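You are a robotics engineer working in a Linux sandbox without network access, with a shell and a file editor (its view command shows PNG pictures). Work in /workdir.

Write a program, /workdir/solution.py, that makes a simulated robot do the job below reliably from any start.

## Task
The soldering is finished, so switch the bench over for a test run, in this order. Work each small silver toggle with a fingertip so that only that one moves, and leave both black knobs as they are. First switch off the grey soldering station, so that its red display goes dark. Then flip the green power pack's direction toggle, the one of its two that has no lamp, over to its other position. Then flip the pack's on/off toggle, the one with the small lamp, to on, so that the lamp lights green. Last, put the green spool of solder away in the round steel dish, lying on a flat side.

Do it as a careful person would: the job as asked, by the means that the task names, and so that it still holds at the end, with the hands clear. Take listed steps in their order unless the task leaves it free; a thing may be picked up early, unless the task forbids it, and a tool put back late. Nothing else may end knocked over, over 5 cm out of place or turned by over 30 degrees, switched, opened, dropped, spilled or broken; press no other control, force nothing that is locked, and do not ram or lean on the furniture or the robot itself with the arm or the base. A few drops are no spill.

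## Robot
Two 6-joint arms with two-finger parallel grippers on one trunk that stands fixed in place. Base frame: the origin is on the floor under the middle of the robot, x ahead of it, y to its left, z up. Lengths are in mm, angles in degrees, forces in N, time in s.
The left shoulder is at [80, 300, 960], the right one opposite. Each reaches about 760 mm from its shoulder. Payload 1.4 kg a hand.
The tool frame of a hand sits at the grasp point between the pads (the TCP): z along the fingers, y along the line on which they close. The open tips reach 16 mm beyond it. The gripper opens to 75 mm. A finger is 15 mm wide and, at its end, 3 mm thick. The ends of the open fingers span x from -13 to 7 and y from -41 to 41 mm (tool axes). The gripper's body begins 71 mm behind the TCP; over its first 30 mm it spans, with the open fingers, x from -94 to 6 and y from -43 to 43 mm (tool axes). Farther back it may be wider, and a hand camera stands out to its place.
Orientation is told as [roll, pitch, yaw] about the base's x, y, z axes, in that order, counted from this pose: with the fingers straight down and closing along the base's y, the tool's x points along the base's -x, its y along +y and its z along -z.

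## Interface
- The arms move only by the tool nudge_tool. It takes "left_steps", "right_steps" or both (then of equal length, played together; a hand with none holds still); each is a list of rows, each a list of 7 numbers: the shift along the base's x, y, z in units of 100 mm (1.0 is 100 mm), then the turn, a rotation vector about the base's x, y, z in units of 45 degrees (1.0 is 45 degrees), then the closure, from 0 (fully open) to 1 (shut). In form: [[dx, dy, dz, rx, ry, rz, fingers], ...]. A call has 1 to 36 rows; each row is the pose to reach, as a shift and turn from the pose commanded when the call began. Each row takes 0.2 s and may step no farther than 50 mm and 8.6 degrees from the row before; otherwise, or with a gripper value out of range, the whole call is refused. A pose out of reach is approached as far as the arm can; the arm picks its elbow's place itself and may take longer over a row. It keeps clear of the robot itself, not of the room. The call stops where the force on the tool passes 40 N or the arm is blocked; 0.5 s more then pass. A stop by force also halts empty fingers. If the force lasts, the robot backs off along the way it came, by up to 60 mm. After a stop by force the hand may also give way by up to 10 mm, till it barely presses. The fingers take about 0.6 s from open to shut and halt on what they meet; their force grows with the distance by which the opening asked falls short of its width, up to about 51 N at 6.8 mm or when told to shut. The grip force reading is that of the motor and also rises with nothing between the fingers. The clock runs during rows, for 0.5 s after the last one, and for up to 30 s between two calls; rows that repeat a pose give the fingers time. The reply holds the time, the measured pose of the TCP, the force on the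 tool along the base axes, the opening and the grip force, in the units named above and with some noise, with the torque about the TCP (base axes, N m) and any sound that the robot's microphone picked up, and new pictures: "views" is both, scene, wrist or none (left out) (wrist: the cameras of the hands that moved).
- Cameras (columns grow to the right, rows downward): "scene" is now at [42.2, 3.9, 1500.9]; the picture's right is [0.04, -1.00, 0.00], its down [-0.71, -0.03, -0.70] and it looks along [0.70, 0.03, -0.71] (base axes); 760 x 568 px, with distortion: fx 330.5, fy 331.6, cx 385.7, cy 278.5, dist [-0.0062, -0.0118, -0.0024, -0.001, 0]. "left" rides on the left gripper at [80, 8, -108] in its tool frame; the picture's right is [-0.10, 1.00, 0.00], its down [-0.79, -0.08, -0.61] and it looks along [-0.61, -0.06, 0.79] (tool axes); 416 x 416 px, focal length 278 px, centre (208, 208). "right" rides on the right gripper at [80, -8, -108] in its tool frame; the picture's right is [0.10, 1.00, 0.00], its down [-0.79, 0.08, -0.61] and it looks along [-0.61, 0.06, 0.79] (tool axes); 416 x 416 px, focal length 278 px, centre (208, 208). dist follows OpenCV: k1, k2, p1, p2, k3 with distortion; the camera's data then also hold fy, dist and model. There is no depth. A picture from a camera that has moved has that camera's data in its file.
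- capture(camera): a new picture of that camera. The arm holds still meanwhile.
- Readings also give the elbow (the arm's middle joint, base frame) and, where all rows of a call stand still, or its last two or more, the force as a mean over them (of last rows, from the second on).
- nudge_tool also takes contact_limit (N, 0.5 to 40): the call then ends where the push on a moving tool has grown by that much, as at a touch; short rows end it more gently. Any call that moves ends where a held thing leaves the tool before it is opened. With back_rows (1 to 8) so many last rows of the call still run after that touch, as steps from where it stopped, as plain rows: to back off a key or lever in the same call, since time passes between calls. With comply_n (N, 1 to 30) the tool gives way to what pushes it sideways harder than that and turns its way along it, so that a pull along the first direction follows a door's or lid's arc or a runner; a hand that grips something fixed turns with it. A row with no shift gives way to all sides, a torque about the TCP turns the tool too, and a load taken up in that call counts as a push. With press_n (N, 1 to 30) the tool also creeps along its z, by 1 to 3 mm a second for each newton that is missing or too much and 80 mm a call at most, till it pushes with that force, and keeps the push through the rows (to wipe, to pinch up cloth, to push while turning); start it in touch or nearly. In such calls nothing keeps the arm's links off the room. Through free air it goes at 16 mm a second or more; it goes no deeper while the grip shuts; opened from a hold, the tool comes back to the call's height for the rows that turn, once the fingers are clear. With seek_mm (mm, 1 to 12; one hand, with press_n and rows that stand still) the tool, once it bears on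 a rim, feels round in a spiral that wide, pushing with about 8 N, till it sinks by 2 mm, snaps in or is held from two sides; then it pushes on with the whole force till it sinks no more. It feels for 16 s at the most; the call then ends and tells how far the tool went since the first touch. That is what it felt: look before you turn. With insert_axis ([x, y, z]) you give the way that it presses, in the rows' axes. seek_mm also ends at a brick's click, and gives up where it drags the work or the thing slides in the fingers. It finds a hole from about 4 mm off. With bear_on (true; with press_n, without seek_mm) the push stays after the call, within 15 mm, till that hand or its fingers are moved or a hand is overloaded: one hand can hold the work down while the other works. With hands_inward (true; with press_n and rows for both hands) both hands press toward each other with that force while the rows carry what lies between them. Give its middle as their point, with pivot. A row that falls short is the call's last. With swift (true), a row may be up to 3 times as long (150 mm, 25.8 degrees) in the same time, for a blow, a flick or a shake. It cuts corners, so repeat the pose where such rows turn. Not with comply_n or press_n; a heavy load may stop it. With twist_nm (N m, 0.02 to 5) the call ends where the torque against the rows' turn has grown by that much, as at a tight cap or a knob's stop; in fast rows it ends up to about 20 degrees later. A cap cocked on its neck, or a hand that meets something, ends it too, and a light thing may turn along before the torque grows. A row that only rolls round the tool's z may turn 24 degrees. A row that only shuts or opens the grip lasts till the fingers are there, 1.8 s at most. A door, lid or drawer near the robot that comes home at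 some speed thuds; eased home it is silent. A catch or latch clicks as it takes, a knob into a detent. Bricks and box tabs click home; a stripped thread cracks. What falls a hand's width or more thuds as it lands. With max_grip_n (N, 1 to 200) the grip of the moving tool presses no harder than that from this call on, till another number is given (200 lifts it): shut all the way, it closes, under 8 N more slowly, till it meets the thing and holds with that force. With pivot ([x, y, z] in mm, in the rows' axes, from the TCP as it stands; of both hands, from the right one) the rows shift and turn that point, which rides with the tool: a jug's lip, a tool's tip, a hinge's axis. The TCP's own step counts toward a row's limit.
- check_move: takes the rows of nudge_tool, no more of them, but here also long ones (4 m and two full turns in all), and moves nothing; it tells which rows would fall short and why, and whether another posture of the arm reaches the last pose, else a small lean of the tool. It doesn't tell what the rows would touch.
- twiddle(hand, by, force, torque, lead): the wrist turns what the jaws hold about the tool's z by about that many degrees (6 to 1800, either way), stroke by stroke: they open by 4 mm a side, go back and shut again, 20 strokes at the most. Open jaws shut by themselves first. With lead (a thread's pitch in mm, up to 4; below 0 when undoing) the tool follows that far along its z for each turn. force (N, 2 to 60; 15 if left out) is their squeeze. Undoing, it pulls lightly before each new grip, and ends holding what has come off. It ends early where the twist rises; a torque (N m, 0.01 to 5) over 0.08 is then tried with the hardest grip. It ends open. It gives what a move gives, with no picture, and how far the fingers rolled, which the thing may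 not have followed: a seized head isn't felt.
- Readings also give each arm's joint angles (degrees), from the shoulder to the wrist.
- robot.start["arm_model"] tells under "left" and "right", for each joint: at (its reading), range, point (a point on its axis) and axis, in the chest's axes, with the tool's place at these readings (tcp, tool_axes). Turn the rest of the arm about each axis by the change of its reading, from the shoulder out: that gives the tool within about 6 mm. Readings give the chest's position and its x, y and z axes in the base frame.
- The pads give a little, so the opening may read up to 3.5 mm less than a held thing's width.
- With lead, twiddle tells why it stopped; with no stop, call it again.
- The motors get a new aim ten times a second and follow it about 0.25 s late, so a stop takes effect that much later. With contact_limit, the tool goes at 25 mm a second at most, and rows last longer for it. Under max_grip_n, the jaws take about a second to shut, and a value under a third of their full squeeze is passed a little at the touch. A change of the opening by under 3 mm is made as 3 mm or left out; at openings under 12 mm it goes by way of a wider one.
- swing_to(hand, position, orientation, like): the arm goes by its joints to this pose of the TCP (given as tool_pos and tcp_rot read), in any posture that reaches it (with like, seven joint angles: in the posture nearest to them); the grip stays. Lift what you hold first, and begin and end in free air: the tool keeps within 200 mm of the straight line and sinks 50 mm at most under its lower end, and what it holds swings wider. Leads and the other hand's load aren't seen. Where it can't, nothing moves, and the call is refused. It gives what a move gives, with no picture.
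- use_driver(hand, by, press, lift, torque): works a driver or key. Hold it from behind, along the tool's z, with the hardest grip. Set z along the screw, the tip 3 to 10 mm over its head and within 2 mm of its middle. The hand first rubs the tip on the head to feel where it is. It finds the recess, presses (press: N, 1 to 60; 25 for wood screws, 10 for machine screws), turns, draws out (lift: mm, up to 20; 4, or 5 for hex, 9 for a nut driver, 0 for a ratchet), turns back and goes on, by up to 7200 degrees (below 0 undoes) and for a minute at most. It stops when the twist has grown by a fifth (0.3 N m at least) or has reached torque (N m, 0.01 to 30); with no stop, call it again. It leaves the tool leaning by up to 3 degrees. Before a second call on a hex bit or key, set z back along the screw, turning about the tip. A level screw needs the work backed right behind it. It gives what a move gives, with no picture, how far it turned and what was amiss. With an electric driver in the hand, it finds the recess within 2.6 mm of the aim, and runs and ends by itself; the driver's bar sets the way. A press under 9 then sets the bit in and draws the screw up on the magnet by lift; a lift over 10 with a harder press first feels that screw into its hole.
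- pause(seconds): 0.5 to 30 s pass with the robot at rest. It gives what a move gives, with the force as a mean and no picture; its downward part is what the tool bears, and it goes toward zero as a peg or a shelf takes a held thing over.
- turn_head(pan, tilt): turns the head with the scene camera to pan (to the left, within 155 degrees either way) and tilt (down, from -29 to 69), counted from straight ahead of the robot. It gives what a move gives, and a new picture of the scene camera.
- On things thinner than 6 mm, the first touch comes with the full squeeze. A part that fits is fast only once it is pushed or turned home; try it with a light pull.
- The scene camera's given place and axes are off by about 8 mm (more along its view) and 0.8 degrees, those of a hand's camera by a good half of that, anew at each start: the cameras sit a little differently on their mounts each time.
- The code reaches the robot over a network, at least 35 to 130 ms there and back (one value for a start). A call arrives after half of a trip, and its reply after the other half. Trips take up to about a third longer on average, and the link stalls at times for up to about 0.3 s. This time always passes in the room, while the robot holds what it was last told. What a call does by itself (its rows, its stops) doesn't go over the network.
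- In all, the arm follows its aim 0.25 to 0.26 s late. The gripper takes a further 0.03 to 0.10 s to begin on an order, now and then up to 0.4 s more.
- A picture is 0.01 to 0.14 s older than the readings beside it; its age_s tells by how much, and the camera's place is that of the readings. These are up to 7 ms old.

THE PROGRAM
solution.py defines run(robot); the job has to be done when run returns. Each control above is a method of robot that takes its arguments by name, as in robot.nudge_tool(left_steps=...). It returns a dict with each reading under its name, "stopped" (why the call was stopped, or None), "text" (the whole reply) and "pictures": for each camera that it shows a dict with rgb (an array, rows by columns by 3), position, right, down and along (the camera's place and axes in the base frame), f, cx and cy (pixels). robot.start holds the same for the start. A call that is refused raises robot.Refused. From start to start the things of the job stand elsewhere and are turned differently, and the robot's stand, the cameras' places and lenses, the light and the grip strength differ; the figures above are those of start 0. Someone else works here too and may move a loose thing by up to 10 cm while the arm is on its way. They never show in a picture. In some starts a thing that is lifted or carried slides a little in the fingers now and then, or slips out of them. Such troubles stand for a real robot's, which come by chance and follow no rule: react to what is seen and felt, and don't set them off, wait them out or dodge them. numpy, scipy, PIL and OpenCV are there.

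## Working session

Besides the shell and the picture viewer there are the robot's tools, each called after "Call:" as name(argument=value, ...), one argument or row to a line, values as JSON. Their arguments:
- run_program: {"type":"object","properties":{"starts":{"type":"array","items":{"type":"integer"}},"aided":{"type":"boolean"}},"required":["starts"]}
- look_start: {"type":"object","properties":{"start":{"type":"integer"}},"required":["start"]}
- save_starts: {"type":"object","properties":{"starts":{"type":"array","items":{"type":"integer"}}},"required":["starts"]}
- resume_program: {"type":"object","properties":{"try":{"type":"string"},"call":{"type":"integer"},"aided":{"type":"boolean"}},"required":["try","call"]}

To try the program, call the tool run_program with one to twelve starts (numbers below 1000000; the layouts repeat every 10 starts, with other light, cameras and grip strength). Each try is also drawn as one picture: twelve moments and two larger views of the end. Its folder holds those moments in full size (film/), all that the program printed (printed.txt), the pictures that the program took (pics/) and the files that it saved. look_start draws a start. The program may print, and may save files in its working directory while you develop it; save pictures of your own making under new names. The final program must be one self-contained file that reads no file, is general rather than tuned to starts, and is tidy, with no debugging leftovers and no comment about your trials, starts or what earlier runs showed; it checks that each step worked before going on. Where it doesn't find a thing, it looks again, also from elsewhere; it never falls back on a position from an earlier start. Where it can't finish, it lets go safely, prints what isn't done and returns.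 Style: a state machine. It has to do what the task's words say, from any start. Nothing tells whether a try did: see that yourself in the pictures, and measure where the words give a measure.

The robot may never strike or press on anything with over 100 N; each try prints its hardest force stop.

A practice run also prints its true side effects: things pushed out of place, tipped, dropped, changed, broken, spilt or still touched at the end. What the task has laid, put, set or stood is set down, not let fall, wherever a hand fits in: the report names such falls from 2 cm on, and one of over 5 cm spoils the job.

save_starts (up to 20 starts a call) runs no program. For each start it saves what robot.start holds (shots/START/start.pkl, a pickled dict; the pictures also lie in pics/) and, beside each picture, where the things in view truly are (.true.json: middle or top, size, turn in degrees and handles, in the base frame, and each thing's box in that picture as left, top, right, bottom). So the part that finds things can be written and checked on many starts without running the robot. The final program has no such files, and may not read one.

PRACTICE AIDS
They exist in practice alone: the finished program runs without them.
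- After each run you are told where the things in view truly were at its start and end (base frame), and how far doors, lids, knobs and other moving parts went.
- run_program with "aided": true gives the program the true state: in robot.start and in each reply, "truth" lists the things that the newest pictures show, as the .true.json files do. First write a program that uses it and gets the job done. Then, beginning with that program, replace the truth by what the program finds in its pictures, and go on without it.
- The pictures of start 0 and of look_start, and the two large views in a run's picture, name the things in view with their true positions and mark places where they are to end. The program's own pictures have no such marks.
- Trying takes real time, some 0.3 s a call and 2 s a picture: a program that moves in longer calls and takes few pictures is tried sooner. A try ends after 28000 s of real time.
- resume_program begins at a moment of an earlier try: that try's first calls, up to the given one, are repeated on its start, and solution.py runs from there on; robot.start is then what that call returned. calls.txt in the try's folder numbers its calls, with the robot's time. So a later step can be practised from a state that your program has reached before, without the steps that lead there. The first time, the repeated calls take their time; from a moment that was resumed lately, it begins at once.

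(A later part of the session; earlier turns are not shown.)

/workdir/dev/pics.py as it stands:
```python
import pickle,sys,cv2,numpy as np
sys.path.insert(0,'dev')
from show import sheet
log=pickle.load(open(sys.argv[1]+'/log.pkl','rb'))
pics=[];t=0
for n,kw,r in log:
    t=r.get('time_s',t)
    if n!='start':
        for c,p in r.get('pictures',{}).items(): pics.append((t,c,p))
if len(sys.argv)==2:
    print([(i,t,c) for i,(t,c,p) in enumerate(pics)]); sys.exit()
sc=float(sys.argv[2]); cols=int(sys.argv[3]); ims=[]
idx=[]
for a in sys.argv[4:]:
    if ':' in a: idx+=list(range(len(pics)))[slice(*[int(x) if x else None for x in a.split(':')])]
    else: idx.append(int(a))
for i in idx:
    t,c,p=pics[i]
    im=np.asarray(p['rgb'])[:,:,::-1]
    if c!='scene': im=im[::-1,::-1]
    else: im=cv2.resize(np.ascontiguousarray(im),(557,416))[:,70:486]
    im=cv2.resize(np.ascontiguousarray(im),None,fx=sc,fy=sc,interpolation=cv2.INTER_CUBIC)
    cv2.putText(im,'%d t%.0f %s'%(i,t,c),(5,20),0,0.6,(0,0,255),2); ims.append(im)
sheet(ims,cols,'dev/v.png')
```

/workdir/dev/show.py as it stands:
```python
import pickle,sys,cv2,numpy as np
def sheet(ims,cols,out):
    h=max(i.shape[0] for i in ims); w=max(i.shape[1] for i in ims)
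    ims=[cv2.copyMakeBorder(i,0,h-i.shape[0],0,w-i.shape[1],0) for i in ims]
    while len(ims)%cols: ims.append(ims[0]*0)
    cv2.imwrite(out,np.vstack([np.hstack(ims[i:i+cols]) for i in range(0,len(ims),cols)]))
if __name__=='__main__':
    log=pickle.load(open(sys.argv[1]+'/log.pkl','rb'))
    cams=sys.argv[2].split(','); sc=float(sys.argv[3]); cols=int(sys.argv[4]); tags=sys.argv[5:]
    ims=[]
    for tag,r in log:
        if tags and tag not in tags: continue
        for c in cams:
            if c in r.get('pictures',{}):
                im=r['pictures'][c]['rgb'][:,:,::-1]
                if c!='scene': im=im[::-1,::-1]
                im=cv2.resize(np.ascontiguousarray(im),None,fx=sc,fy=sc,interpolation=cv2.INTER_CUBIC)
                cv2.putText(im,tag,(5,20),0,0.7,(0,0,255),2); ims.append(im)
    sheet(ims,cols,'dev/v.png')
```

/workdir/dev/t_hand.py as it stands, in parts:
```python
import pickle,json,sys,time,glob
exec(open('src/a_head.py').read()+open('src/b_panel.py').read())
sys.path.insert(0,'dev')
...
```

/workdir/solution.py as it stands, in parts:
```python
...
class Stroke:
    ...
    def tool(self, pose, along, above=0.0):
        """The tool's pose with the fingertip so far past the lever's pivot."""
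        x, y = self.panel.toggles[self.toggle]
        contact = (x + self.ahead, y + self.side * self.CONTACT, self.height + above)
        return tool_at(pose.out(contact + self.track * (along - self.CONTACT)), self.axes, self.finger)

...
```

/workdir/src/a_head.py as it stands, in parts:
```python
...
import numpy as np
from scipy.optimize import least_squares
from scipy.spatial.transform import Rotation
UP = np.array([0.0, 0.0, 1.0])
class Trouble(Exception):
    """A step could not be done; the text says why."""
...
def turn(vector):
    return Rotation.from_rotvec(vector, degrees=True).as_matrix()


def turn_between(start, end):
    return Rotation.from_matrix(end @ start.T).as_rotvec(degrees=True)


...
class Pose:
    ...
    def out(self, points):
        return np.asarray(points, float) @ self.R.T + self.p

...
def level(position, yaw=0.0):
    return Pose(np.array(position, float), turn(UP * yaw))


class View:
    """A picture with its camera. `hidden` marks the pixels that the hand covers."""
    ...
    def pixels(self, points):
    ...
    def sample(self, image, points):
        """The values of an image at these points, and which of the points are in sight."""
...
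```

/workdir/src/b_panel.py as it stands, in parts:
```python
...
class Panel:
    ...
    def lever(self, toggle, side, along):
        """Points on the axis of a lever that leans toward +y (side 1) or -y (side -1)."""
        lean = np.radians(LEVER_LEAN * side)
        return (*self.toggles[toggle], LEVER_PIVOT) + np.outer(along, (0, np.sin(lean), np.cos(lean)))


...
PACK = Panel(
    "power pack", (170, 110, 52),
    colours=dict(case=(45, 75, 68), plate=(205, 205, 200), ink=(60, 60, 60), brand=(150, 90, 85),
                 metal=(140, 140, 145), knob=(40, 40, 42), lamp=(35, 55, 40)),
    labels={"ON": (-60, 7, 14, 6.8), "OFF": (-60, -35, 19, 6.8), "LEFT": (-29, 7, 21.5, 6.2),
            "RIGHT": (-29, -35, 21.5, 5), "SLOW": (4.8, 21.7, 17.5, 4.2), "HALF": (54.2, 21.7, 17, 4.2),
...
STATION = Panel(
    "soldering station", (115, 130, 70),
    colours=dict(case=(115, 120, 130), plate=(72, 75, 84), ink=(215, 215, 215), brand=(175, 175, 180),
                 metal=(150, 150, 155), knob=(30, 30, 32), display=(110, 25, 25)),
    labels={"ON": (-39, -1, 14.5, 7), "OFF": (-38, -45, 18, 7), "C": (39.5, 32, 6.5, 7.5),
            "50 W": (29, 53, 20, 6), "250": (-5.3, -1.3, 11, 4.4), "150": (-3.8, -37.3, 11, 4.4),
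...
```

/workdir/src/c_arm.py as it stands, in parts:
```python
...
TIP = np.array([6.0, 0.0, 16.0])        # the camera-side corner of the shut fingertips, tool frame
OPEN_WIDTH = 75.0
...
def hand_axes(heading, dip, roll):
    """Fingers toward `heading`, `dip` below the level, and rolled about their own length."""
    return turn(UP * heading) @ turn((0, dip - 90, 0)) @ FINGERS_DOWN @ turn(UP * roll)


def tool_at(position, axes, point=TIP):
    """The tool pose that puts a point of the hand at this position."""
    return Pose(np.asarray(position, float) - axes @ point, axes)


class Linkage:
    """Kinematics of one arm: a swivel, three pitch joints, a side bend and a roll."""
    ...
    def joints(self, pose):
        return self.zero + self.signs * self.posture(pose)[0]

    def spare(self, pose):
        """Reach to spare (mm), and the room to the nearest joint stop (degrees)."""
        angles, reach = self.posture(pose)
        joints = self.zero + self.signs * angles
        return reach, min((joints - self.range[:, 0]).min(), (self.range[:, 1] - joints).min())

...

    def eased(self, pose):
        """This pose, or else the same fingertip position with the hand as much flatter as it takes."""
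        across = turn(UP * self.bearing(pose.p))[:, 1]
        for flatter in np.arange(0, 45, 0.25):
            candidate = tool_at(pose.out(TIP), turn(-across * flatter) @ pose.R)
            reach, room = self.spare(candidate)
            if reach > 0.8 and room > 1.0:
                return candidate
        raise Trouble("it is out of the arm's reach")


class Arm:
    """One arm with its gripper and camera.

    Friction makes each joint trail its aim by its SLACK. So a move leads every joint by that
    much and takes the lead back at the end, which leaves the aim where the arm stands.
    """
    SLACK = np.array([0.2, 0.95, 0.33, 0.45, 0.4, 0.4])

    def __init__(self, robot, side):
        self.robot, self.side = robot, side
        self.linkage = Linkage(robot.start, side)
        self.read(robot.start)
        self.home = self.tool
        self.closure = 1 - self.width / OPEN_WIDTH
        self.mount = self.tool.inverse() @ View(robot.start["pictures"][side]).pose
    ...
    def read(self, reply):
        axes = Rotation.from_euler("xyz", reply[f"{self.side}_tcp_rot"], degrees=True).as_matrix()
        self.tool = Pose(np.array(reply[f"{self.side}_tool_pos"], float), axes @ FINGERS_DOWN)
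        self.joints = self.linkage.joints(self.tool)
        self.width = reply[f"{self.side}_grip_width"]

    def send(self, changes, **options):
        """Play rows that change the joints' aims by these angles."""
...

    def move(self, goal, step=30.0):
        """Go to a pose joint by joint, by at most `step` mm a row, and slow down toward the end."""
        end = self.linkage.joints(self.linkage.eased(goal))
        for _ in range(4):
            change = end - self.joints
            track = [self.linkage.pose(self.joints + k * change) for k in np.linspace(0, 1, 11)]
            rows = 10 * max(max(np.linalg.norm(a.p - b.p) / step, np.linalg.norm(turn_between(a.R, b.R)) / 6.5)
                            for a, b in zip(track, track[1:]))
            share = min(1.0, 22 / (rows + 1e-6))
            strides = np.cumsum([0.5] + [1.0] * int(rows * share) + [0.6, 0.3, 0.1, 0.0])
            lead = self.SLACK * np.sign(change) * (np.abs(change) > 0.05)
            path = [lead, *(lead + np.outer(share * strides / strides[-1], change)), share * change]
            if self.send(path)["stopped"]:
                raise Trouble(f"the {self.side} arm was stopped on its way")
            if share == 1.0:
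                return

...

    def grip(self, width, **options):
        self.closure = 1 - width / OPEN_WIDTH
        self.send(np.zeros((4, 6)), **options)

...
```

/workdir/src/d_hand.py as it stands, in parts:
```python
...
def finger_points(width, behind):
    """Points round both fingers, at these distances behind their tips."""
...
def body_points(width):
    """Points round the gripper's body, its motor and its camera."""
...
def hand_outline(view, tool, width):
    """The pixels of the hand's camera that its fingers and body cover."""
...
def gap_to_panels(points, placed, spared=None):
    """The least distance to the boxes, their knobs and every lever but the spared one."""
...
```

```bash
cd /workdir && cut -c1-220 runs/009_start2/printed.txt
```

```text
goal 24 [ 15.8  67.8  38.4 -19.  102.3  90.1] tip [ 806.6   77.9 1062.1] spare 11.8 []
goal 24 [ 16.   68.4  36.9 -18.8 102.4  89.9] tip [ 807.   75. 1066.] spare 10.3 []
goal 24 [ 16.   68.1  38.3 -19.5 102.4  89.9] tip [ 806.5   76.1 1061.5] spare 11.7 []
zero [ 16.   68.1  38.3 -19.5 102.4  89.9] tip [ 806.3   75.7 1061.6] spare 11.7 []
zero [ 16.   68.1  38.3 -19.5 102.4  89.9] tip [ 806.3   75.6 1061.6] spare 11.7 []
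zero [ 16.   68.1  38.3 -19.5 102.4  89.9] tip [ 806.3   75.6 1061.6] spare 11.7 []
zero [ 16.   68.1  38.3 -19.5 102.4  89.9] tip [ 806.3   75.6 1061.7] spare 11.7 []
J2 [ 15.9  68.2  38.  -19.1 102.4  89.9] tip [ 807.    76.5 1060.9] spare 11.3 []
J2 [ 16.   68.4  37.5 -18.9 102.4  89.9] tip [ 807.2   75.6 1061.7] spare 10.8 []
J2 [ 16.1  68.3  37.7 -19.  102.4  89.9] tip [ 806.9   75.1 1061.1] spare 11.0 []
J2 [ 16.1  69.4  36.8 -18.8 102.4  89.9] tip [ 808.3   74.6 1054.5] spare 10.5 []
J2 [ 16.   69.6  36.9 -18.9 102.4  90. ] tip [ 809.    75.  1050.7] spare 10.4 []
J2 [ 16.   69.7  37.  -19.  102.4  90. ] tip [ 809.    74.6 1048.8] spare 10.5 []
J2 [ 16.1  69.8  38.3 -19.7 102.4  89.9] tip [ 808.7   74.2 1038.6] spare 11.8 []
park [ 16.1  69.8  38.4 -19.7 102.4  89.9] tip [ 808.7   74.5 1039. ] spare 11.8 []
J1 [ 16.3  69.7  38.4 -19.7 102.5  89.9] tip [ 808.1   72.2 1039.2] spare 11.7 []
J1 [ 16.7  69.9  38.1 -19.6 102.5  89.9] tip [ 806.4   66.2 1039.3] spare 11.5 []
J1 [ 17.2  69.8  38.1 -19.6 102.8  89.9] tip [ 804.9   60.9 1040. ] spare 11.4 []
J1 [ 17.4  69.8  38.2 -19.7 102.6  89.9] tip [ 803.4   57.1 1040.1] spare 11.5 []
J1 long [ 15.2  69.9  37.7 -19.4 102.6  89.9] tip [ 812.3   85.8 1041.5] spare 11.3 []
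J1 long [ 17.5  70.   37.3 -19.  102.8  89.9] tip [ 803.8   56.6 1041.7] spare 10.8 []
J1 long [ 15.2  70.   37.3 -19.  102.6  89.9] tip [ 812.8   85.6 1041.5] spare 10.7 []
J1 long [ 17.6  69.9  37.5 -18.9 102.8  89.9] tip [ 803.5   55.9 1041. ] spare 10.8 []
goal 14 [ 16.   73.6  27.8 -14.1 102.2  89.9] tip [ 814.4   73.  1056.9] spare 3.9 []
goal 14 [ 16.1  73.1  27.9 -14.1 102.5  90.1] tip [ 813.5   73.3 1063.6] spare 3.9 []
goal 14 [ 16.1  72.7  28.8 -14.7 102.6  90. ] tip [ 813.3   73.7 1063.9] spare 4.3 []
zero [ 16.1  72.7  28.8 -14.7 102.7  90. ] tip [ 813.3   73.7 1064. ] spare 4.3 []
zero [ 16.1  72.6  28.8 -14.7 102.7  90. ] tip [ 813.3   73.7 1064.1] spare 4.2 []
zero [ 16.1  72.6  28.8 -14.7 102.7  90. ] tip [ 813.3   73.7 1064.2] spare 4.2 []
zero [ 16.1  72.6  28.8 -14.7 102.7  90. ] tip [ 813.3   73.7 1064.3] spare 4.3 []
J2 [ 16.1  72.5  29.  -15.  102.6  90. ] tip [ 813.    73.8 1065.8] spare 4.4 []
J2 [ 16.   72.7  28.6 -14.8 102.6  90. ] tip [ 813.5   74.6 1064.7] spare 4.3 []
J2 [ 16.   73.6  27.  -14.  102.6  90. ] tip [ 814.6   74.5 1063.9] spare 3.3 []
J2 [ 16.   73.2  27.9 -14.5 102.6  89.9] tip [ 814.1   74.7 1063.9] spare 3.8 []
J2 [ 16.   73.7  28.  -14.6 102.6  89.9] tip [ 814.8   73.8 1056.8] spare 3.8 []
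J2 [ 16.   74.6  27.1 -14.2 102.7  90. ] tip [ 815.8   73.3 1050.1] spare 3.6 []
J2 [ 16.   74.1  29.7 -15.4 102.6  89.9] tip [ 815.6   73.6 1040.4] spare 4.9 []
park [ 16.1  74.4  28.4 -14.6 102.6  90. ] tip [ 815.8   72.8 1044. ] spare 4.1 []
J1 [ 16.2  75.   26.6 -13.4 102.7  90. ] tip [ 815.7   71.1 1046.5] spare 3.3 []
J1 [ 16.4  74.8  27.1 -13.9 102.6  90. ] tip [ 814.5   67.7 1046.8] spare 3.4 []
J1 [ 17.   75.   26.6 -13.6 102.8  90. ] tip [ 812.9   61.  1046.9] spare 3.0 []
J1 [ 17.3  74.5  27.7 -14.7 102.7  90. ] tip [ 811.    57.3 1049.2] spare 3.7 []
J1 long [ 15.1  75.   27.  -13.9 102.5  89.9] tip [ 820.1   85.4 1044.2] spare 3.4 []
J1 long [ 17.4  74.8  27.5 -14.  102.8  90. ] tip [ 811.2   56.1 1043.5] spare 3.6 []
J1 long [ 15.2  75.5  26.4 -13.6 102.7  89.9] tip [ 820.6   84.8 1042.9] spare 2.9 []
J1 long [ 17.2  74.2  29.4 -15.4 102.7  90. ] tip [ 811.1   58.1 1041. ] spare 4.6 []
goal 8 [ 16.2  77.6  16.4  -8.7 102.3  89.9] tip [ 814.3   70.5 1080.5] spare 0.1 []
goal 8 [ 16.   76.1  23.3 -11.1 102.4  90.1] tip [ 817.2   73.  1050.3] spare 1.7 []
goal 8 [ 16.1  75.3  23.8 -12.3 102.7  89.9] tip [ 815.8   72.5 1062. ] spare 1.8 []
zero [ 16.   75.3  23.9 -12.3 102.7  89.9] tip [ 816.2   73.6 1060.6] spare 1.9 []
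zero [ 16.   75.3  23.9 -12.3 102.7  89.9] tip [ 816.2   73.6 1060.6] spare 1.9 []
zero [ 16.   75.3  23.9 -12.3 102.7  89.9] tip [ 816.2   73.6 1060.7] spare 1.9 []
zero [ 16.   75.3  23.9 -12.3 102.7  89.9] tip [ 816.2   73.6 1060.7] spare 1.9 []
J2 [ 16.   76.2  22.2 -11.5 102.7  89.9] tip [ 817.1   74.5 1060.7] spare 1.3 []
J2 [ 16.   76.   22.7 -11.5 102.7  89.9] tip [ 816.8   73.5 1058.3] spare 1.6 []
J2 [ 16.1  76.7  22.4 -11.5 102.7  89.9] tip [ 817.8   72.7 1051.7] spare 1.2 []
J2 [ 16.   78.   19.6 -10.  102.7  89.9] tip [ 818.5   73.1 1052.5] spare 0.5 []
J2 [ 16.1  77.6  22.  -11.1 102.7  89.9] tip [ 818.7   72.4 1042.3] spare 1.3 []
J2 [ 16.   76.9  24.5 -12.6 102.7  89.9] tip [ 818.7   72.6 1035.3] spare 2.1 []
J2 [ 16.   78.4  20.8 -10.5 102.7  89.9] tip [ 819.6   73.  1038.4] spare 1.0 []
park [ 16.   78.5  20.7 -10.1 102.7  89.9] tip [ 819.9   72.9 1036.9] spare 0.7 []
J1 [ 16.2  78.9  19.2  -9.5 102.8  89.9] tip [ 819.    70.1 1042. ] spare 0.3 []
J1 [ 16.6  77.5  23.4 -11.8 102.7  89.9] tip [ 816.9   64.8 1033.9] spare 1.7 []
J1 [ 17.   78.4  21.2 -10.7 102.6  89.9] tip [ 815.9   59.8 1035.6] spare 0.9 []
J1 [ 17.4  77.2  23.9 -12.8 102.7  89.9] tip [ 813.7   55.4 1037.9] spare 1.8 []
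J1 long [ 15.3  78.3  21.3 -10.7 102.7  90. ] tip [ 822.5   82.4 1036.9] spare 0.9 []
J1 long [ 17.3  77.2  24.3 -12.7 102.9  90.1] tip [ 813.9   55.8 1034.1] spare 2.0 []
J1 long [ 15.2  77.5  23.2 -12.1 102.8  90. ] tip [ 822.5   84.1 1036.5] spare 1.6 []
J1 long [ 17.4  77.3  23.2 -11.8 102.9  90.1] tip [ 813.6   55.5 1038.9] spare 1.5 []
goal 3 [ 16.2  80.1  15.1  -6.8 102.3  89.9] tip [ 818.1   69.7 1050.8] spare -0.2 []
goal 3 [ 16.1  74.4  24.8 -13.5 102.6  90. ] tip [ 814.6   73.3 1070.3] spare 2.3 []
goal 3 [ 15.9  77.4  15.8  -8.4 102.5  89.9] tip [ 814.6   75.5 1088.1] spare 0.0 []
zero [ 15.9  77.3  16.7  -8.3 102.5  90. ] tip [ 815.4   75.3 1081. ] spare 0.1 []
zero [ 15.9  77.3  16.   -8.2 102.5  90. ] tip [ 814.9   75.7 1086.7] spare -0.1 []
zero [ 15.9  77.3  16.   -8.2 102.5  90. ] tip [ 814.9   75.7 1086.7] spare -0.1 []
zero [ 15.9  77.3  16.   -8.2 102.5  90. ] tip [ 814.9   75.8 1086.8] spare -0.1 []
J2 [ 15.9  78.1  15.7  -8.2 102.5  90. ] tip [ 816.3   75.2 1078.4] spare -0.2 []
J2 [ 15.9  80.5  17.1  -7.2 102.5  90. ] tip [ 821.1   73.6 1028.4] spare 0.1 ['left hand out of reach, approached as far as the arm can: row 2 (row 2: the arm is stretched; short by 4.0 mm and 0.0 degrees)']
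J2 [ 16.   79.6  16.9  -7.8 102.5  90. ] tip [ 819.5   73.1 1045.5] spare 0.1 []
J2 [ 15.9  78.2  16.7  -9.9 102.5  90. ] tip [ 816.5   74.9 1076.9] spare 0.2 []
J2 [ 15.9  78.6  16.6  -9.4 102.5  90. ] tip [ 817.6   74.2 1067.9] spare 0.1 []
J2 [ 15.9  80.8  17.2  -6.8 102.6  90.1] tip [ 821.2   73.2 1022.3] spare 0.2 []
J2 [ 15.9  79.5  19.4  -9.3 102.5  90. ] tip [ 820.7   73.3 1031. ] spare 0.6 []
park [ 16.   79.1  20.2 -10.1 102.5  90. ] tip [ 820.3   73.1 1033.2] spare 0.8 []
J1 [ 16.1  79.   19.1  -9.3 102.6  90. ] tip [ 819.2   70.7 1040.5] spare 0.4 []
J1 [ 16.3  78.7  18.7  -9.3 102.4  90. ] tip [ 817.4   68.  1048. ] spare 0.6 []
J1 [ 16.7  78.5  16.8  -9.  102.4  90.1] tip [ 814.1   63.1 1067.3] spare 0.1 []
J1 [ 17.2  79.5  17.5  -8.3 102.5  90.1] tip [ 814.8   56.4 1043.8] spare -0.0 []
J1 long [ 15.   80.6  15.8  -7.8 102.5  90. ] tip [ 823.8   85.3 1042. ] spare -0.0 []
J1 long [ 17.2  81.2  15.8  -7.5 102.6  90.1] tip [ 815.8   56.5 1032.2] spare 0.3 []
J1 long [ 15.1  79.7  20.2  -8.3 102.6  89.9] tip [ 824.4   84.6 1017.1] spare 0.6 []
J1 long [ 17.2  79.3  20.4  -9.2 102.6  90. ] tip [ 815.5   56.6 1025.4] spare 0.9 []
```

```bash
cd /workdir && python3 - <<'EOF'
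s=open('src/a_head.py').read()
s=s.replace("from scipy.optimize import least_squares","from scipy.optimize import least_squares, minimize")
open('src/a_head.py','w').write(s)
s=open('src/c_arm.py').read()
a=s.index('    def move(self, goal, step=30.0):'); b=s.index('    def grip(self')
s=s[:a]+'''    def turn_joints(self, change, step):
        """Turn the joints in step, the hand by at most `step` mm a row and slower toward the end."""
        track = [self.linkage.pose(self.joints + k * change) for k in np.linspace(0, 1, 11)]
        rows = 10 * max(max(np.linalg.norm(a.p - b.p) / step, np.linalg.norm(turn_between(a.R, b.R)) / 6.5)
                        for a, b in zip(track, track[1:]))
        if rows > 22:
            end = self.joints + change
            self.turn_joints(change / 2, step)
            return self.turn_joints(end - self.joints, step)
        strides = np.cumsum([0.5] + [1.0] * int(rows) + [0.6, 0.3, 0.1, 0.0])
        lead = self.SLACK * np.sign(change) * (np.abs(change) > 0.05)
        if self.send([lead, *(lead + np.outer(strides / strides[-1], change)), change])["stopped"]:
            raise Trouble(f"the {self.side} arm was stopped on its way")

    def move(self, goal, step=30.0):
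        self.turn_joints(self.linkage.joints(self.linkage.eased(goal)) - self.joints, step)

    def rise(self, by):
        """Lift or lower the fingertips by the shoulder alone, with the rest of the arm held stiff."""
        self.turn_joints(self.linkage.arc(self.tool.out(TIP), up=by), step=8.0)

    def settle(self, height, within=2.0):
        for _ in range(6):
            miss = height - self.tool.out(TIP)[2]
            if abs(miss) < within:
                return
            self.rise(miss + 0.15 * max(-miss, 0))

    def swivel(self, left):
        """Swing the aim of the stiff arm sideways, and return the reply."""
        change = self.linkage.arc(self.tool.out(TIP), left=left)
        return self.send(np.outer(np.linspace(0, 1, int(abs(left) / 3) + 2)[1:], change))

'''+s[b:]
s=s.replace("SLACK = np.array([0.2, 0.95, 0.33, 0.45, 0.4, 0.4])","SLACK = np.array([0.18, 0.75, 0.15, 0.25, 0.25, 0.25])")
s=s.replace('''    def eased(self, pose):''','''    def arc(self, position, left=0.0, up=0.0):
        """The turns of swivel and shoulder that carry a point of the hand so far to the left and up."""
        radius = np.linalg.norm((position - self.points[0])[:2])
        return self.signs * np.degrees([left / radius, -up / (radius - self.offset), 0, 0, 0, 0])

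    def eased(self, pose):''')
s=s.replace("if reach > 0.8 and room > 1.0:","if reach > 1.5 and room > 1.5:")
open('src/c_arm.py','w').write(s)
EOF
cat > src/e_toggle.py <<'EOF'


# ---------------------------------------------------------------- flipping a toggle

class Stroke:
    """A fingertip's sweep across one lever, toward +y (side 1) or -y (side -1) of its panel.

    The arm is held stiff and only swivels. Its posture is the hand's turn aside, its dip and
    its roll, and how far the tip reaches past the lever. With the gripper open, the lower
    finger alone does the work and the hand rides higher.
    """
    START, CONTACT, END = -19.0, -6.0, 14.0

    def __init__(self, linkage, panel, pose, toggle, side, width, posture):
        self.linkage, self.width, self.posture = linkage, width, posture
        aside, dip, roll, self.past = posture
        x, y = panel.toggles[toggle]
        bearing = linkage.bearing(pose.out((x, y, 0)))
        outward, left, _ = turn(UP * bearing).T
        axes = hand_axes(bearing + aside, dip, roll)
        self.finger = TIP - (0, np.sign(axes[2, 1]) * (width / 2 + 1.5) * bool(width), 0)
        self.contact = pose.out((x, y + side * self.CONTACT, 17.0 + 7.0 * axes[2, 2])) + self.past * outward
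        self.tool = tool_at(self.contact, axes, self.finger)
        self.way = np.sign(left @ pose.R[:, 1] * side)
        self.facing = axes[:, 0] @ pose.R[:, 1] * side

    def tool_for(self, along, above=0.0):
        """The tool's pose with the fingertip so far past the lever's pivot, and so high over its track."""
        arc = self.linkage.arc(self.contact, left=self.way * (along - self.CONTACT), up=above)
        return self.linkage.pose(self.linkage.joints(self.tool) + arc)

    def progress(self, tool):
        """Where the fingertip is: beyond its track, along it, and above it."""
        finger, shoulder = tool.out(self.finger), (*self.linkage.points[0, :2], self.linkage.points[1, 2])
        radius = np.linalg.norm(self.contact - shoulder)
        swing = np.radians(self.linkage.bearing(finger) - self.linkage.bearing(self.contact))
        return np.array([np.linalg.norm(finger - shoulder) - radius,
                         self.CONTACT + self.way * radius * swing, (finger - self.contact)[2]])


def plan_stroke(linkage, placed, panel, toggle, side, earlier=None):
    """The best stroke: in easy reach, clear of all else, the fingers' straight edge leading."""
    pose = placed[panel.name][1]
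    clouds = {width: np.vstack([finger_points(width, np.arange(20, 71, 10)), body_points(width)])
              for width in (0.0, OPEN_WIDTH)}

    def risk(margin, wanted):
        return (wanted / margin) ** 2 if margin > 1 else wanted ** 2 * (3 - 2 * margin)

    def cost(posture, width):
        stroke = Stroke(linkage, panel, pose, toggle, side, width, posture)
        reach, room = linkage.spare(stroke.tool)
        cloud, ahead = stroke.tool.out(clouds[width]), pose.R[:, 1] * side
        swept = np.vstack([cloud + ahead * (along - stroke.CONTACT) for along in (stroke.START, 0, stroke.END)])
        gap = gap_to_panels(swept, placed.values(), (panel.name, toggle))
        camera_height = (stroke.tool.out((80, 0, -108)) - stroke.contact)[2]
        stroke.info = (width, *posture, gap, reach, room, stroke.facing, camera_height); cost.last = stroke
        return (risk(reach, 4) + risk(gap, 5) + risk(room, 3) + risk(stroke.past, 2.5) + risk(camera_height, 12)
                + 0.02 * (stroke.past - 6) ** 2 * (1 + 9 * (width == 0)) + 6 * (1 - stroke.facing))

    if earlier:
        posture, width = earlier.posture, earlier.width
    else:
        options = [((aside, dip, roll, 6), width) for aside, dip, roll, width in
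                   product((-15, 0, 15), range(4, 80, 8), (-100, -70, 70, 100), clouds) if dip < 30 or not width]
        posture, width = min(options, key=lambda option: cost(*option))
    simplex = posture + np.vstack([np.zeros(4), np.diag((4, 3, 5, -1))])
    best = minimize(cost, posture, (width,), "Nelder-Mead", options=dict(initial_simplex=simplex, maxfev=150))
    if best.fun > 25:
        raise Trouble(f"the {panel.name}'s toggle is out of reach")
    cost(best.x, width); cost.last.info += (best.fun,)
    return cost.last
EOF
cat > dev/t_plan.py <<'EOF'
import pickle,sys,time,glob
exec(''.join(open(f).read() for f in sorted(glob.glob('src/[a-e]_*.py'))))
np.set_printoptions(precision=2,suppress=True,linewidth=200)
st=pickle.load(open('shots/0/start.pkl','rb')); L=Linkage(st,'left')
for y,dx in ((60,0),(60,8),(60,15),(60,20),(60,24),(110,0),(160,0)):
    pp,sp=level((640+dx,y,902)),level((835+dx,y+20,920)); placed={PACK.name:(PACK,pp),STATION.name:(STATION,sp)}
    for P,pose,t,side in ((STATION,sp,'power',-1),(PACK,pp,'direction',1),(PACK,pp,'direction',-1),(PACK,pp,'power',1)):
        t0=time.time()
        try: s=plan_stroke(L,placed,P,t,side); print(y,dx,P.name[:5],t[:5],side,np.array(s.info),round(time.time()-t0,1), s.progress(s.tool_for(-19,30)))
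        except Trouble as e: print(y,dx,e)
EOF
python3 dev/t_plan.py
```

```text
60 0 solde power -1 [ 75.    18.81   5.51 -90.37   6.3   10.44  12.55  25.72   1.    51.19   0.56] 0.4 [ -0.   -19.03  30.04]
60 0 power direc 1 [ 0.   14.59 52.52 78.92  6.2  10.07 17.48 41.68  0.99 89.75  0.54] 0.4 [  0.06 -19.25  29.77]
60 0 power direc -1 [  0.    19.77  61.36 -89.97   6.16  14.06  25.33  12.84   1.   108.82   0.41] 0.4 [  0.06 -19.11  30.04]
60 0 power power 1 [ 0.   25.26 48.87 89.74  6.13 21.86 43.06 52.17  1.   93.18  0.25] 0.4 [  0.05 -19.35  29.51]
60 8 solde power -1 [ 75.    17.68   2.45 -89.75   5.92   9.33   9.09  27.46   1.    43.95   0.75] 0.4 [ -0.   -19.03  30.04]
60 8 power direc 1 [ 0.   13.9  51.17 77.98  6.21  9.6  16.71 41.01  0.99 86.92  0.58] 0.4 [  0.05 -19.24  29.78]
60 8 power direc -1 [  0.    19.26  60.1  -90.29   6.16  13.44  24.09  13.1    1.   107.68   0.42] 0.4 [  0.06 -19.11  30.05]
60 8 power power 1 [ 0.   24.89 47.62 89.74  6.13 21.55 41.81 53.65  1.   91.37  0.25] 0.4 [  0.05 -19.34  29.51]
60 15 solde power -1 [ 75.    16.16   1.22 -89.99   4.43   7.4    5.33  27.66   1.    41.62   1.48] 0.4 [  0.   -19.03  30.04]
60 15 power direc 1 [ 0.   13.19 50.03 76.94  6.22  9.24 15.83 40.22  0.99 84.29  0.62] 0.4 [  0.05 -19.23  29.78]
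60 15 power direc -1 [  0.    18.93  58.92 -90.42   6.17  12.87  23.13  13.37   1.   106.48   0.44] 0.4 [  0.05 -19.1   30.05]
60 15 power power 1 [ 0.   24.55 46.51 89.75  6.13 21.27 40.74 54.97  1.   89.74  0.26] 0.4 [  0.05 -19.33  29.51]
60 20 solde power -1 [ 75.    15.36  -0.   -90.     2.6    5.5    3.44  25.01   1.    39.     3.44] 0.4 [  0.   -19.03  30.04]
60 20 power direc 1 [ 0.   12.03 49.07 75.14  6.24  9.05 16.12 40.48  0.99 81.25  0.65] 0.4 [  0.05 -19.22  29.8 ]
60 20 power direc -1 [  0.    18.64  58.1  -90.6    6.17  12.48  22.41  13.53   1.   105.68   0.45] 0.4 [  0.05 -19.1   30.05]
60 20 power power 1 [ 0.   24.32 45.86 89.73  6.13 21.11 39.4  55.59  1.   88.75  0.26] 0.4 [  0.05 -19.33  29.51]
60 24 solde power -1 [ 75.    15.74  -1.56 -90.01   1.45   3.08   1.89  21.57   1.    35.62  10.66] 0.4 [  0.   -19.03  30.04]
60 24 power direc 1 [ 0.   12.29 48.41 75.5   6.23  8.75 15.19 39.64  0.99 80.43  0.68] 0.4 [  0.05 -19.22  29.8 ]
60 24 power direc -1 [  0.    18.53  57.41 -90.58   6.17  12.16  21.84  13.7    1.   104.88   0.45] 0.4 [  0.05 -19.1   30.05]
60 24 power power 1 [ 0.   24.12 45.42 89.71  6.13 21.   38.07 55.23  1.   88.06  0.26] 0.4 [  0.05 -19.32  29.51]
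110 0 solde power -1 [ 75.    15.33  10.85 -90.37   6.64  12.48  17.08  24.85   1.    62.11   0.42] 0.4 [  0.   -19.03  30.04]
110 0 power direc 1 [ 0.   12.92 57.63 82.68  6.16 12.18 20.2  38.27  1.   99.68  0.41] 0.4 [  0.06 -19.25  29.79]
110 0 power direc -1 [  0.    14.89  64.83 -91.59   6.15  15.72  27.61  16.39   1.   113.1    0.35] 0.4 [  0.06 -19.15  30.02]
110 0 power power 1 [  0.    20.97  54.56  89.86   6.13  23.24  50.12  48.35   1.   100.93   0.24] 0.4 [  0.06 -19.34  29.61]
160 0 solde power -1 [ 75.    11.7   14.09 -90.37   6.73  13.75  19.84  25.27   1.    68.47   0.37] 0.4 [  0.   -19.04  30.03]
160 0 power direc 1 [  0.     9.41  61.37  83.65   6.15  14.03  24.89  35.98   1.   104.91   0.35] 0.4 [  0.06 -19.25  29.83]
160 0 power direc -1 [  0.    12.1   67.2  -91.18   6.15  16.74  29.23  19.89   1.   114.9    0.32] 0.4 [  0.07 -19.18  29.99]
160 0 power power 1 [  0.    16.26  58.86  89.97   6.13  24.25  57.12  45.9    1.   106.11   0.23] 0.4 [  0.07 -19.32  29.69]
```

```bash
cd /workdir && cat > dev/t_insp.py <<'EOF'
import pickle,sys,time,glob
exec(''.join(open(f).read() for f in sorted(glob.glob('src/[a-e]_*.py'))))
np.set_printoptions(precision=1,suppress=True,linewidth=200)
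fs=[]
for s in range(20):
    st=pickle.load(open('shots/%d/start.pkl'%s,'rb')); fs.append([st['pictures'][c]['f'] for c in ('left','right')])
print(np.array(fs).T)
st=pickle.load(open('shots/0/start.pkl','rb')); L=Linkage(st,'left')
class R: start=st
arm=Arm(R,'left'); pic=dict(st['pictures']['left']); pic['f']=max(map(max,fs))
cloud=np.vstack([finger_points(75,np.arange(0,71,10)),body_points(75)])
res=[]
for y in (60,):
  pp,sp=level((640,y,902)),level((835,y+20,920)); placed=[(PACK,pp),(STATION,sp)]
  for aside,dip,roll,back,left,up in product((-15,0,15),(10,20,30),(-108,-90),(30,50,70),(-40,-20,0,20),(90,110,130)):
    t=sp.out((0,0,0)); b=L.bearing(t); o,l,_=turn(UP*b).T
    tool=tool_at(t-o*(38+back)+l*left+UP*up,hand_axes(b+aside,dip,roll))
    reach,room=L.spare(tool)
    if reach<15 or room<4: continue
    gap=gap_to_panels(tool.out(cloud),placed)
    if gap<35: continue
    v=View(pic,tool@arm.mount); hid=hand_outline(v,tool,75)
    n=0
    for sh in ((0,0,0),(20,0,0),(-20,0,0),(0,15,0),(0,-15,0),(0,0,-25),(0,0,15)):
        pts=sp.out([(m[0],m[1],0) for m in STATION.marks]+[(-27,33,0),(27,33,0),(-38,-23,22)])+sh
        val,seen=v.sample(np.float32(hid),pts); uv=v.pixels(pts)
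        n+=(seen&(val<.5)&(uv>10).all(1)&(uv<406).all(1)).sum()
    cam=v.pose.p-t
    res.append((n/7,np.degrees(np.arcsin(cam[2]/np.linalg.norm(cam))),np.linalg.norm(cam),gap,reach,aside,dip,roll,back,left,up))
res.sort(key=lambda r:-(r[0]+r[1]*.1))
for r in res[:15]: print(np.array(r))
EOF
python3 dev/t_insp.py
```

```text
[[277.5 277.5 277.5 277.5 277.5 277.5 277.5 277.5 277.5 277.5 277.5 277.5 277.5 277.5 277.5 277.5 277.5 277.5 277.5 277.5]
 [277.5 277.5 277.5 277.5 277.5 277.5 277.5 277.5 277.5 277.5 277.5 277.5 277.5 277.5 277.5 277.5 277.5 277.5 277.5 277.5]]
[  15.4   43.1  300.   103.6   21.9    0.    30.  -108.    70.     0.   130. ]
[  16.    37.2  273.2   57.9   20.3    0.    30.  -108.    50.   -40.    90. ]
[  15.9   38.2  299.2   73.8   31.9    0.    30.  -108.    70.   -40.   110. ]
[  15.7   39.3  292.4   79.    31.2    0.    30.  -108.    70.   -20.   110. ]
[  16.    36.1  280.1   60.1   38.5    0.    30.  -108.    70.   -20.    90. ]
[  15.6   40.2  286.7   85.4   29.9    0.    30.  -108.    70.     0.   110. ]
[  15.7   38.4  265.7   63.7   19.7    0.    30.  -108.    50.   -20.    90. ]
[  15.6   39.5  259.5   70.1   18.4    0.    30.  -108.    50.     0.    90. ]
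[  16.    35.1  287.3   54.4   39.1    0.    30.  -108.    70.   -40.    90. ]
[  15.3   42.2  305.4   97.6   23.3    0.    30.  -108.    70.   -20.   130. ]
[  16.    34.8  289.1   55.9   18.7  -15.    30.  -108.    70.   -40.    90. ]
[  15.7   37.   274.2   67.9   37.1    0.    30.  -108.    70.     0.    90. ]
[  15.9   35.6  283.9   61.2   16.3  -15.    30.  -108.    70.   -20.    90. ]
[  15.3   41.1  312.    93.4   23.9    0.    30.  -108.    70.   -40.   130. ]
[  15.1   42.3  277.4   97.6   32.3    0.    20.  -108.    50.    20.   130. ]
```

```bash
cd /workdir && python3 - <<'EOF'
import pickle
log=pickle.load(open('runs/003_start0/log.pkl','rb'))
print([(t,list(r.get('pictures',{}))) for t,r in log])
EOF
python3 dev/show.py runs/003_start0 right 1.4 3 r1 r2 r3
```

```text
[('start', ['scene', 'right', 'left']), ('head', ['scene']), ('up', ['left']), ('half', ['left']), ('shut', ['left']), ('p0', ['scene', 'left']), ('p1', ['scene', 'left']), ('p2', ['scene', 'left']), ('s0', ['scene', 'left']), ('s1', ['scene', 'left']), ('s2', ['scene', 'left']), ('s3', ['scene', 'left']), ('b', ['scene', 'left']), ('b2', ['scene', 'left']), ('p3', ['scene', 'left']), ('s4', ['scene', 'left']), ('s5', ['scene', 'left']), ('home', ['scene', 'left']), ('rup', ['right']), ('r1', ['scene', 'right']), ('r2', ['scene', 'right']), ('r3', ['scene', 'right'])]
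```

View /workdir/dev/v.png

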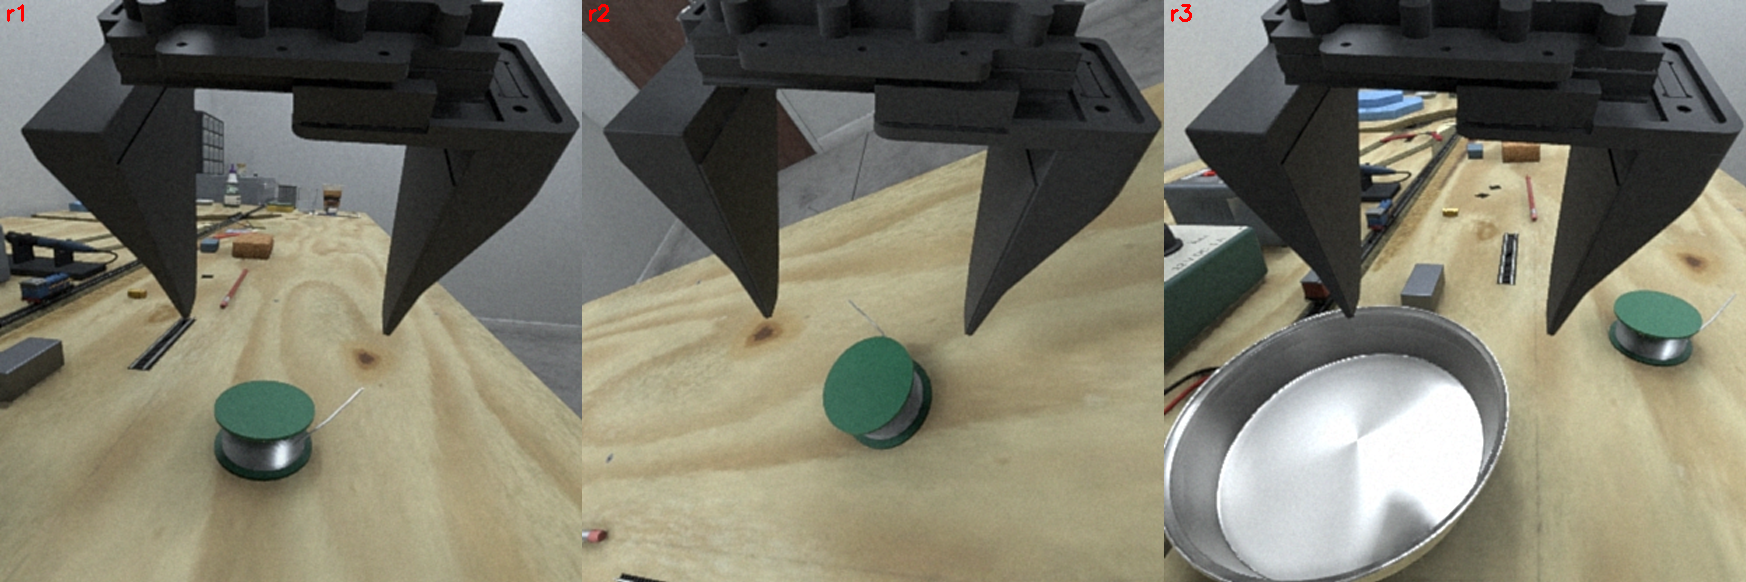

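```bash
cd /workdir && cat > dev/t_crop.py <<'EOF'
import pickle,sys,glob,json
sys.path.insert(0,'dev'); from show import sheet
exec(''.join(open(f).read() for f in sorted(glob.glob('src/[a-e]_*.py'))))
ims=[]
for s in range(0,20):
    st=pickle.load(open('shots/%d/start.pkl'%s,'rb')); v=View(st['pictures']['scene'])
    x,y=np.meshgrid(np.arange(900,380,-2.),np.arange(100,-520,-2.),indexing='ij')
    im,seen=v.sample(v.rgb,np.dstack([x,y,0*x+880]))
    im=np.uint8(im[:,:,::-1]).copy(); cv2.putText(im,str(s),(5,20),0,.6,(0,0,255),2); ims.append(im)
sheet(ims,5,'dev/v.png')
f=glob.glob('shots/0/pics/*scene*.true.json')[0]; d=json.load(open(f))
for t in (d if isinstance(d,list) else d.get('things',d)):
    if 'dish' in t['name'] or 'spool' in t['name']: print(t)
EOF
python3 dev/t_crop.py
```

```text
{'name': 'spool of solder', 'centre': [669.0, -273.0, 866.0], 'size': [72.0, 56.0, 32.0], 'yaw': -41.0, 'tilt': 0, 'foot_top_z': [850.0, 882.0], 'box': [481, 269, 512, 289]}
{'name': 'parts dish', 'top': [554.0, -100.0, 864.0], 'size': [94.0, 94.0], 'yaw': 177.0}
{'name': 'steel parts dish', 'centre': [554.0, -100.0, 871.0], 'size': [150.0, 146.0, 42.0], 'yaw': 177.0, 'tilt': 0, 'foot_top_z': [850.0, 892.0], 'box': [403, 279, 467, 331]}
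```

View /workdir/dev/v.png

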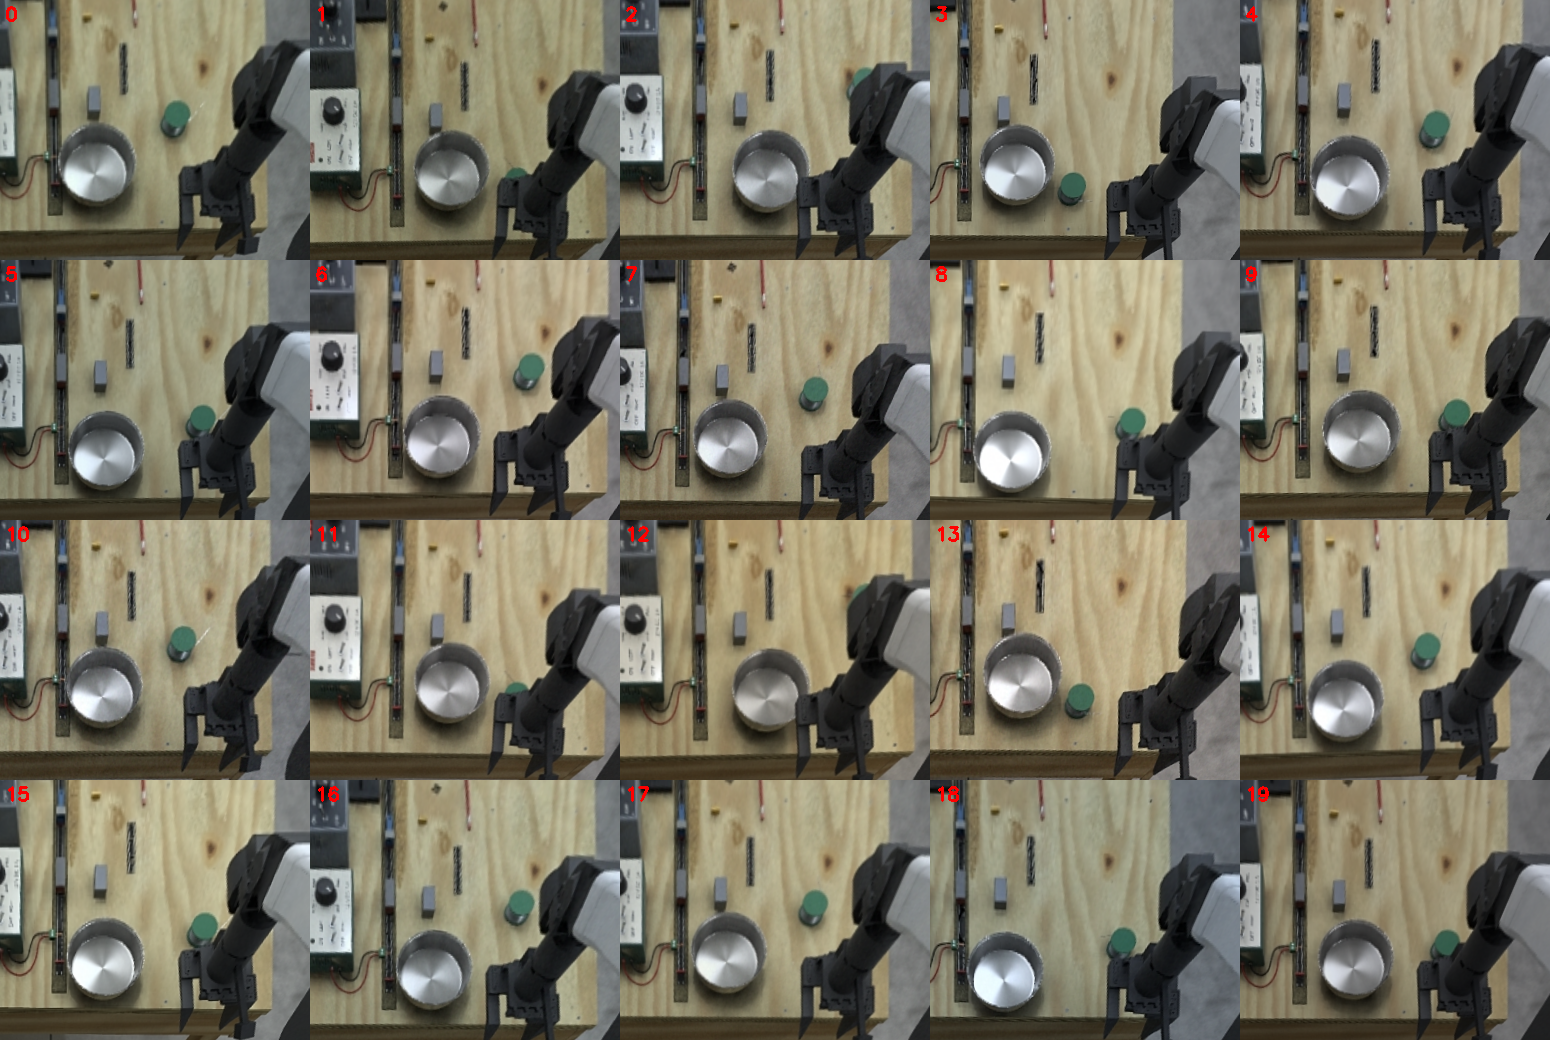

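```bash
cd /workdir && python3 dev/pics.py runs/008_start0 | tr -d "'" | cut -c1-900; python3 dev/pics.py runs/008_start0 1 4 12 14 15 16 27 28 -3 -2
```

```text
[(0, 1.1, scene), (1, 6.3, left), (2, 8.6, left), (3, 10.9, left), (4, 17.1, left), (5, 21.4, left), (6, 30.4, left), (7, 32.1, left), (8, 33.4, left), (9, 34.7, left), (10, 36.0, left), (11, 37.2, left), (12, 38.5, left), (13, 39.8, left), (14, 41.9, left), (15, 44.9, left), (16, 47.5, left), (17, 59.6, left), (18, 65.3, left), (19, 72.2, left), (20, 73.9, left), (21, 75.2, left), (22, 76.5, left), (23, 77.9, left), (24, 79.2, left), (25, 80.5, left), (26, 81.9, left), (27, 84.0, left), (28, 86.9, left), (29, 89.5, left), (30, 94.3, left), (31, 106.4, left), (32, 115.2, left), (33, 123.9, left), (34, 125.6, left), (35, 126.9, left), (36, 128.2, left), (37, 129.5, left), (38, 130.8, left), (39, 132.2, left), (40, 134.3, left), (41, 137.2, left), (42, 139.9, left), (43, 139.9, scene)]
```

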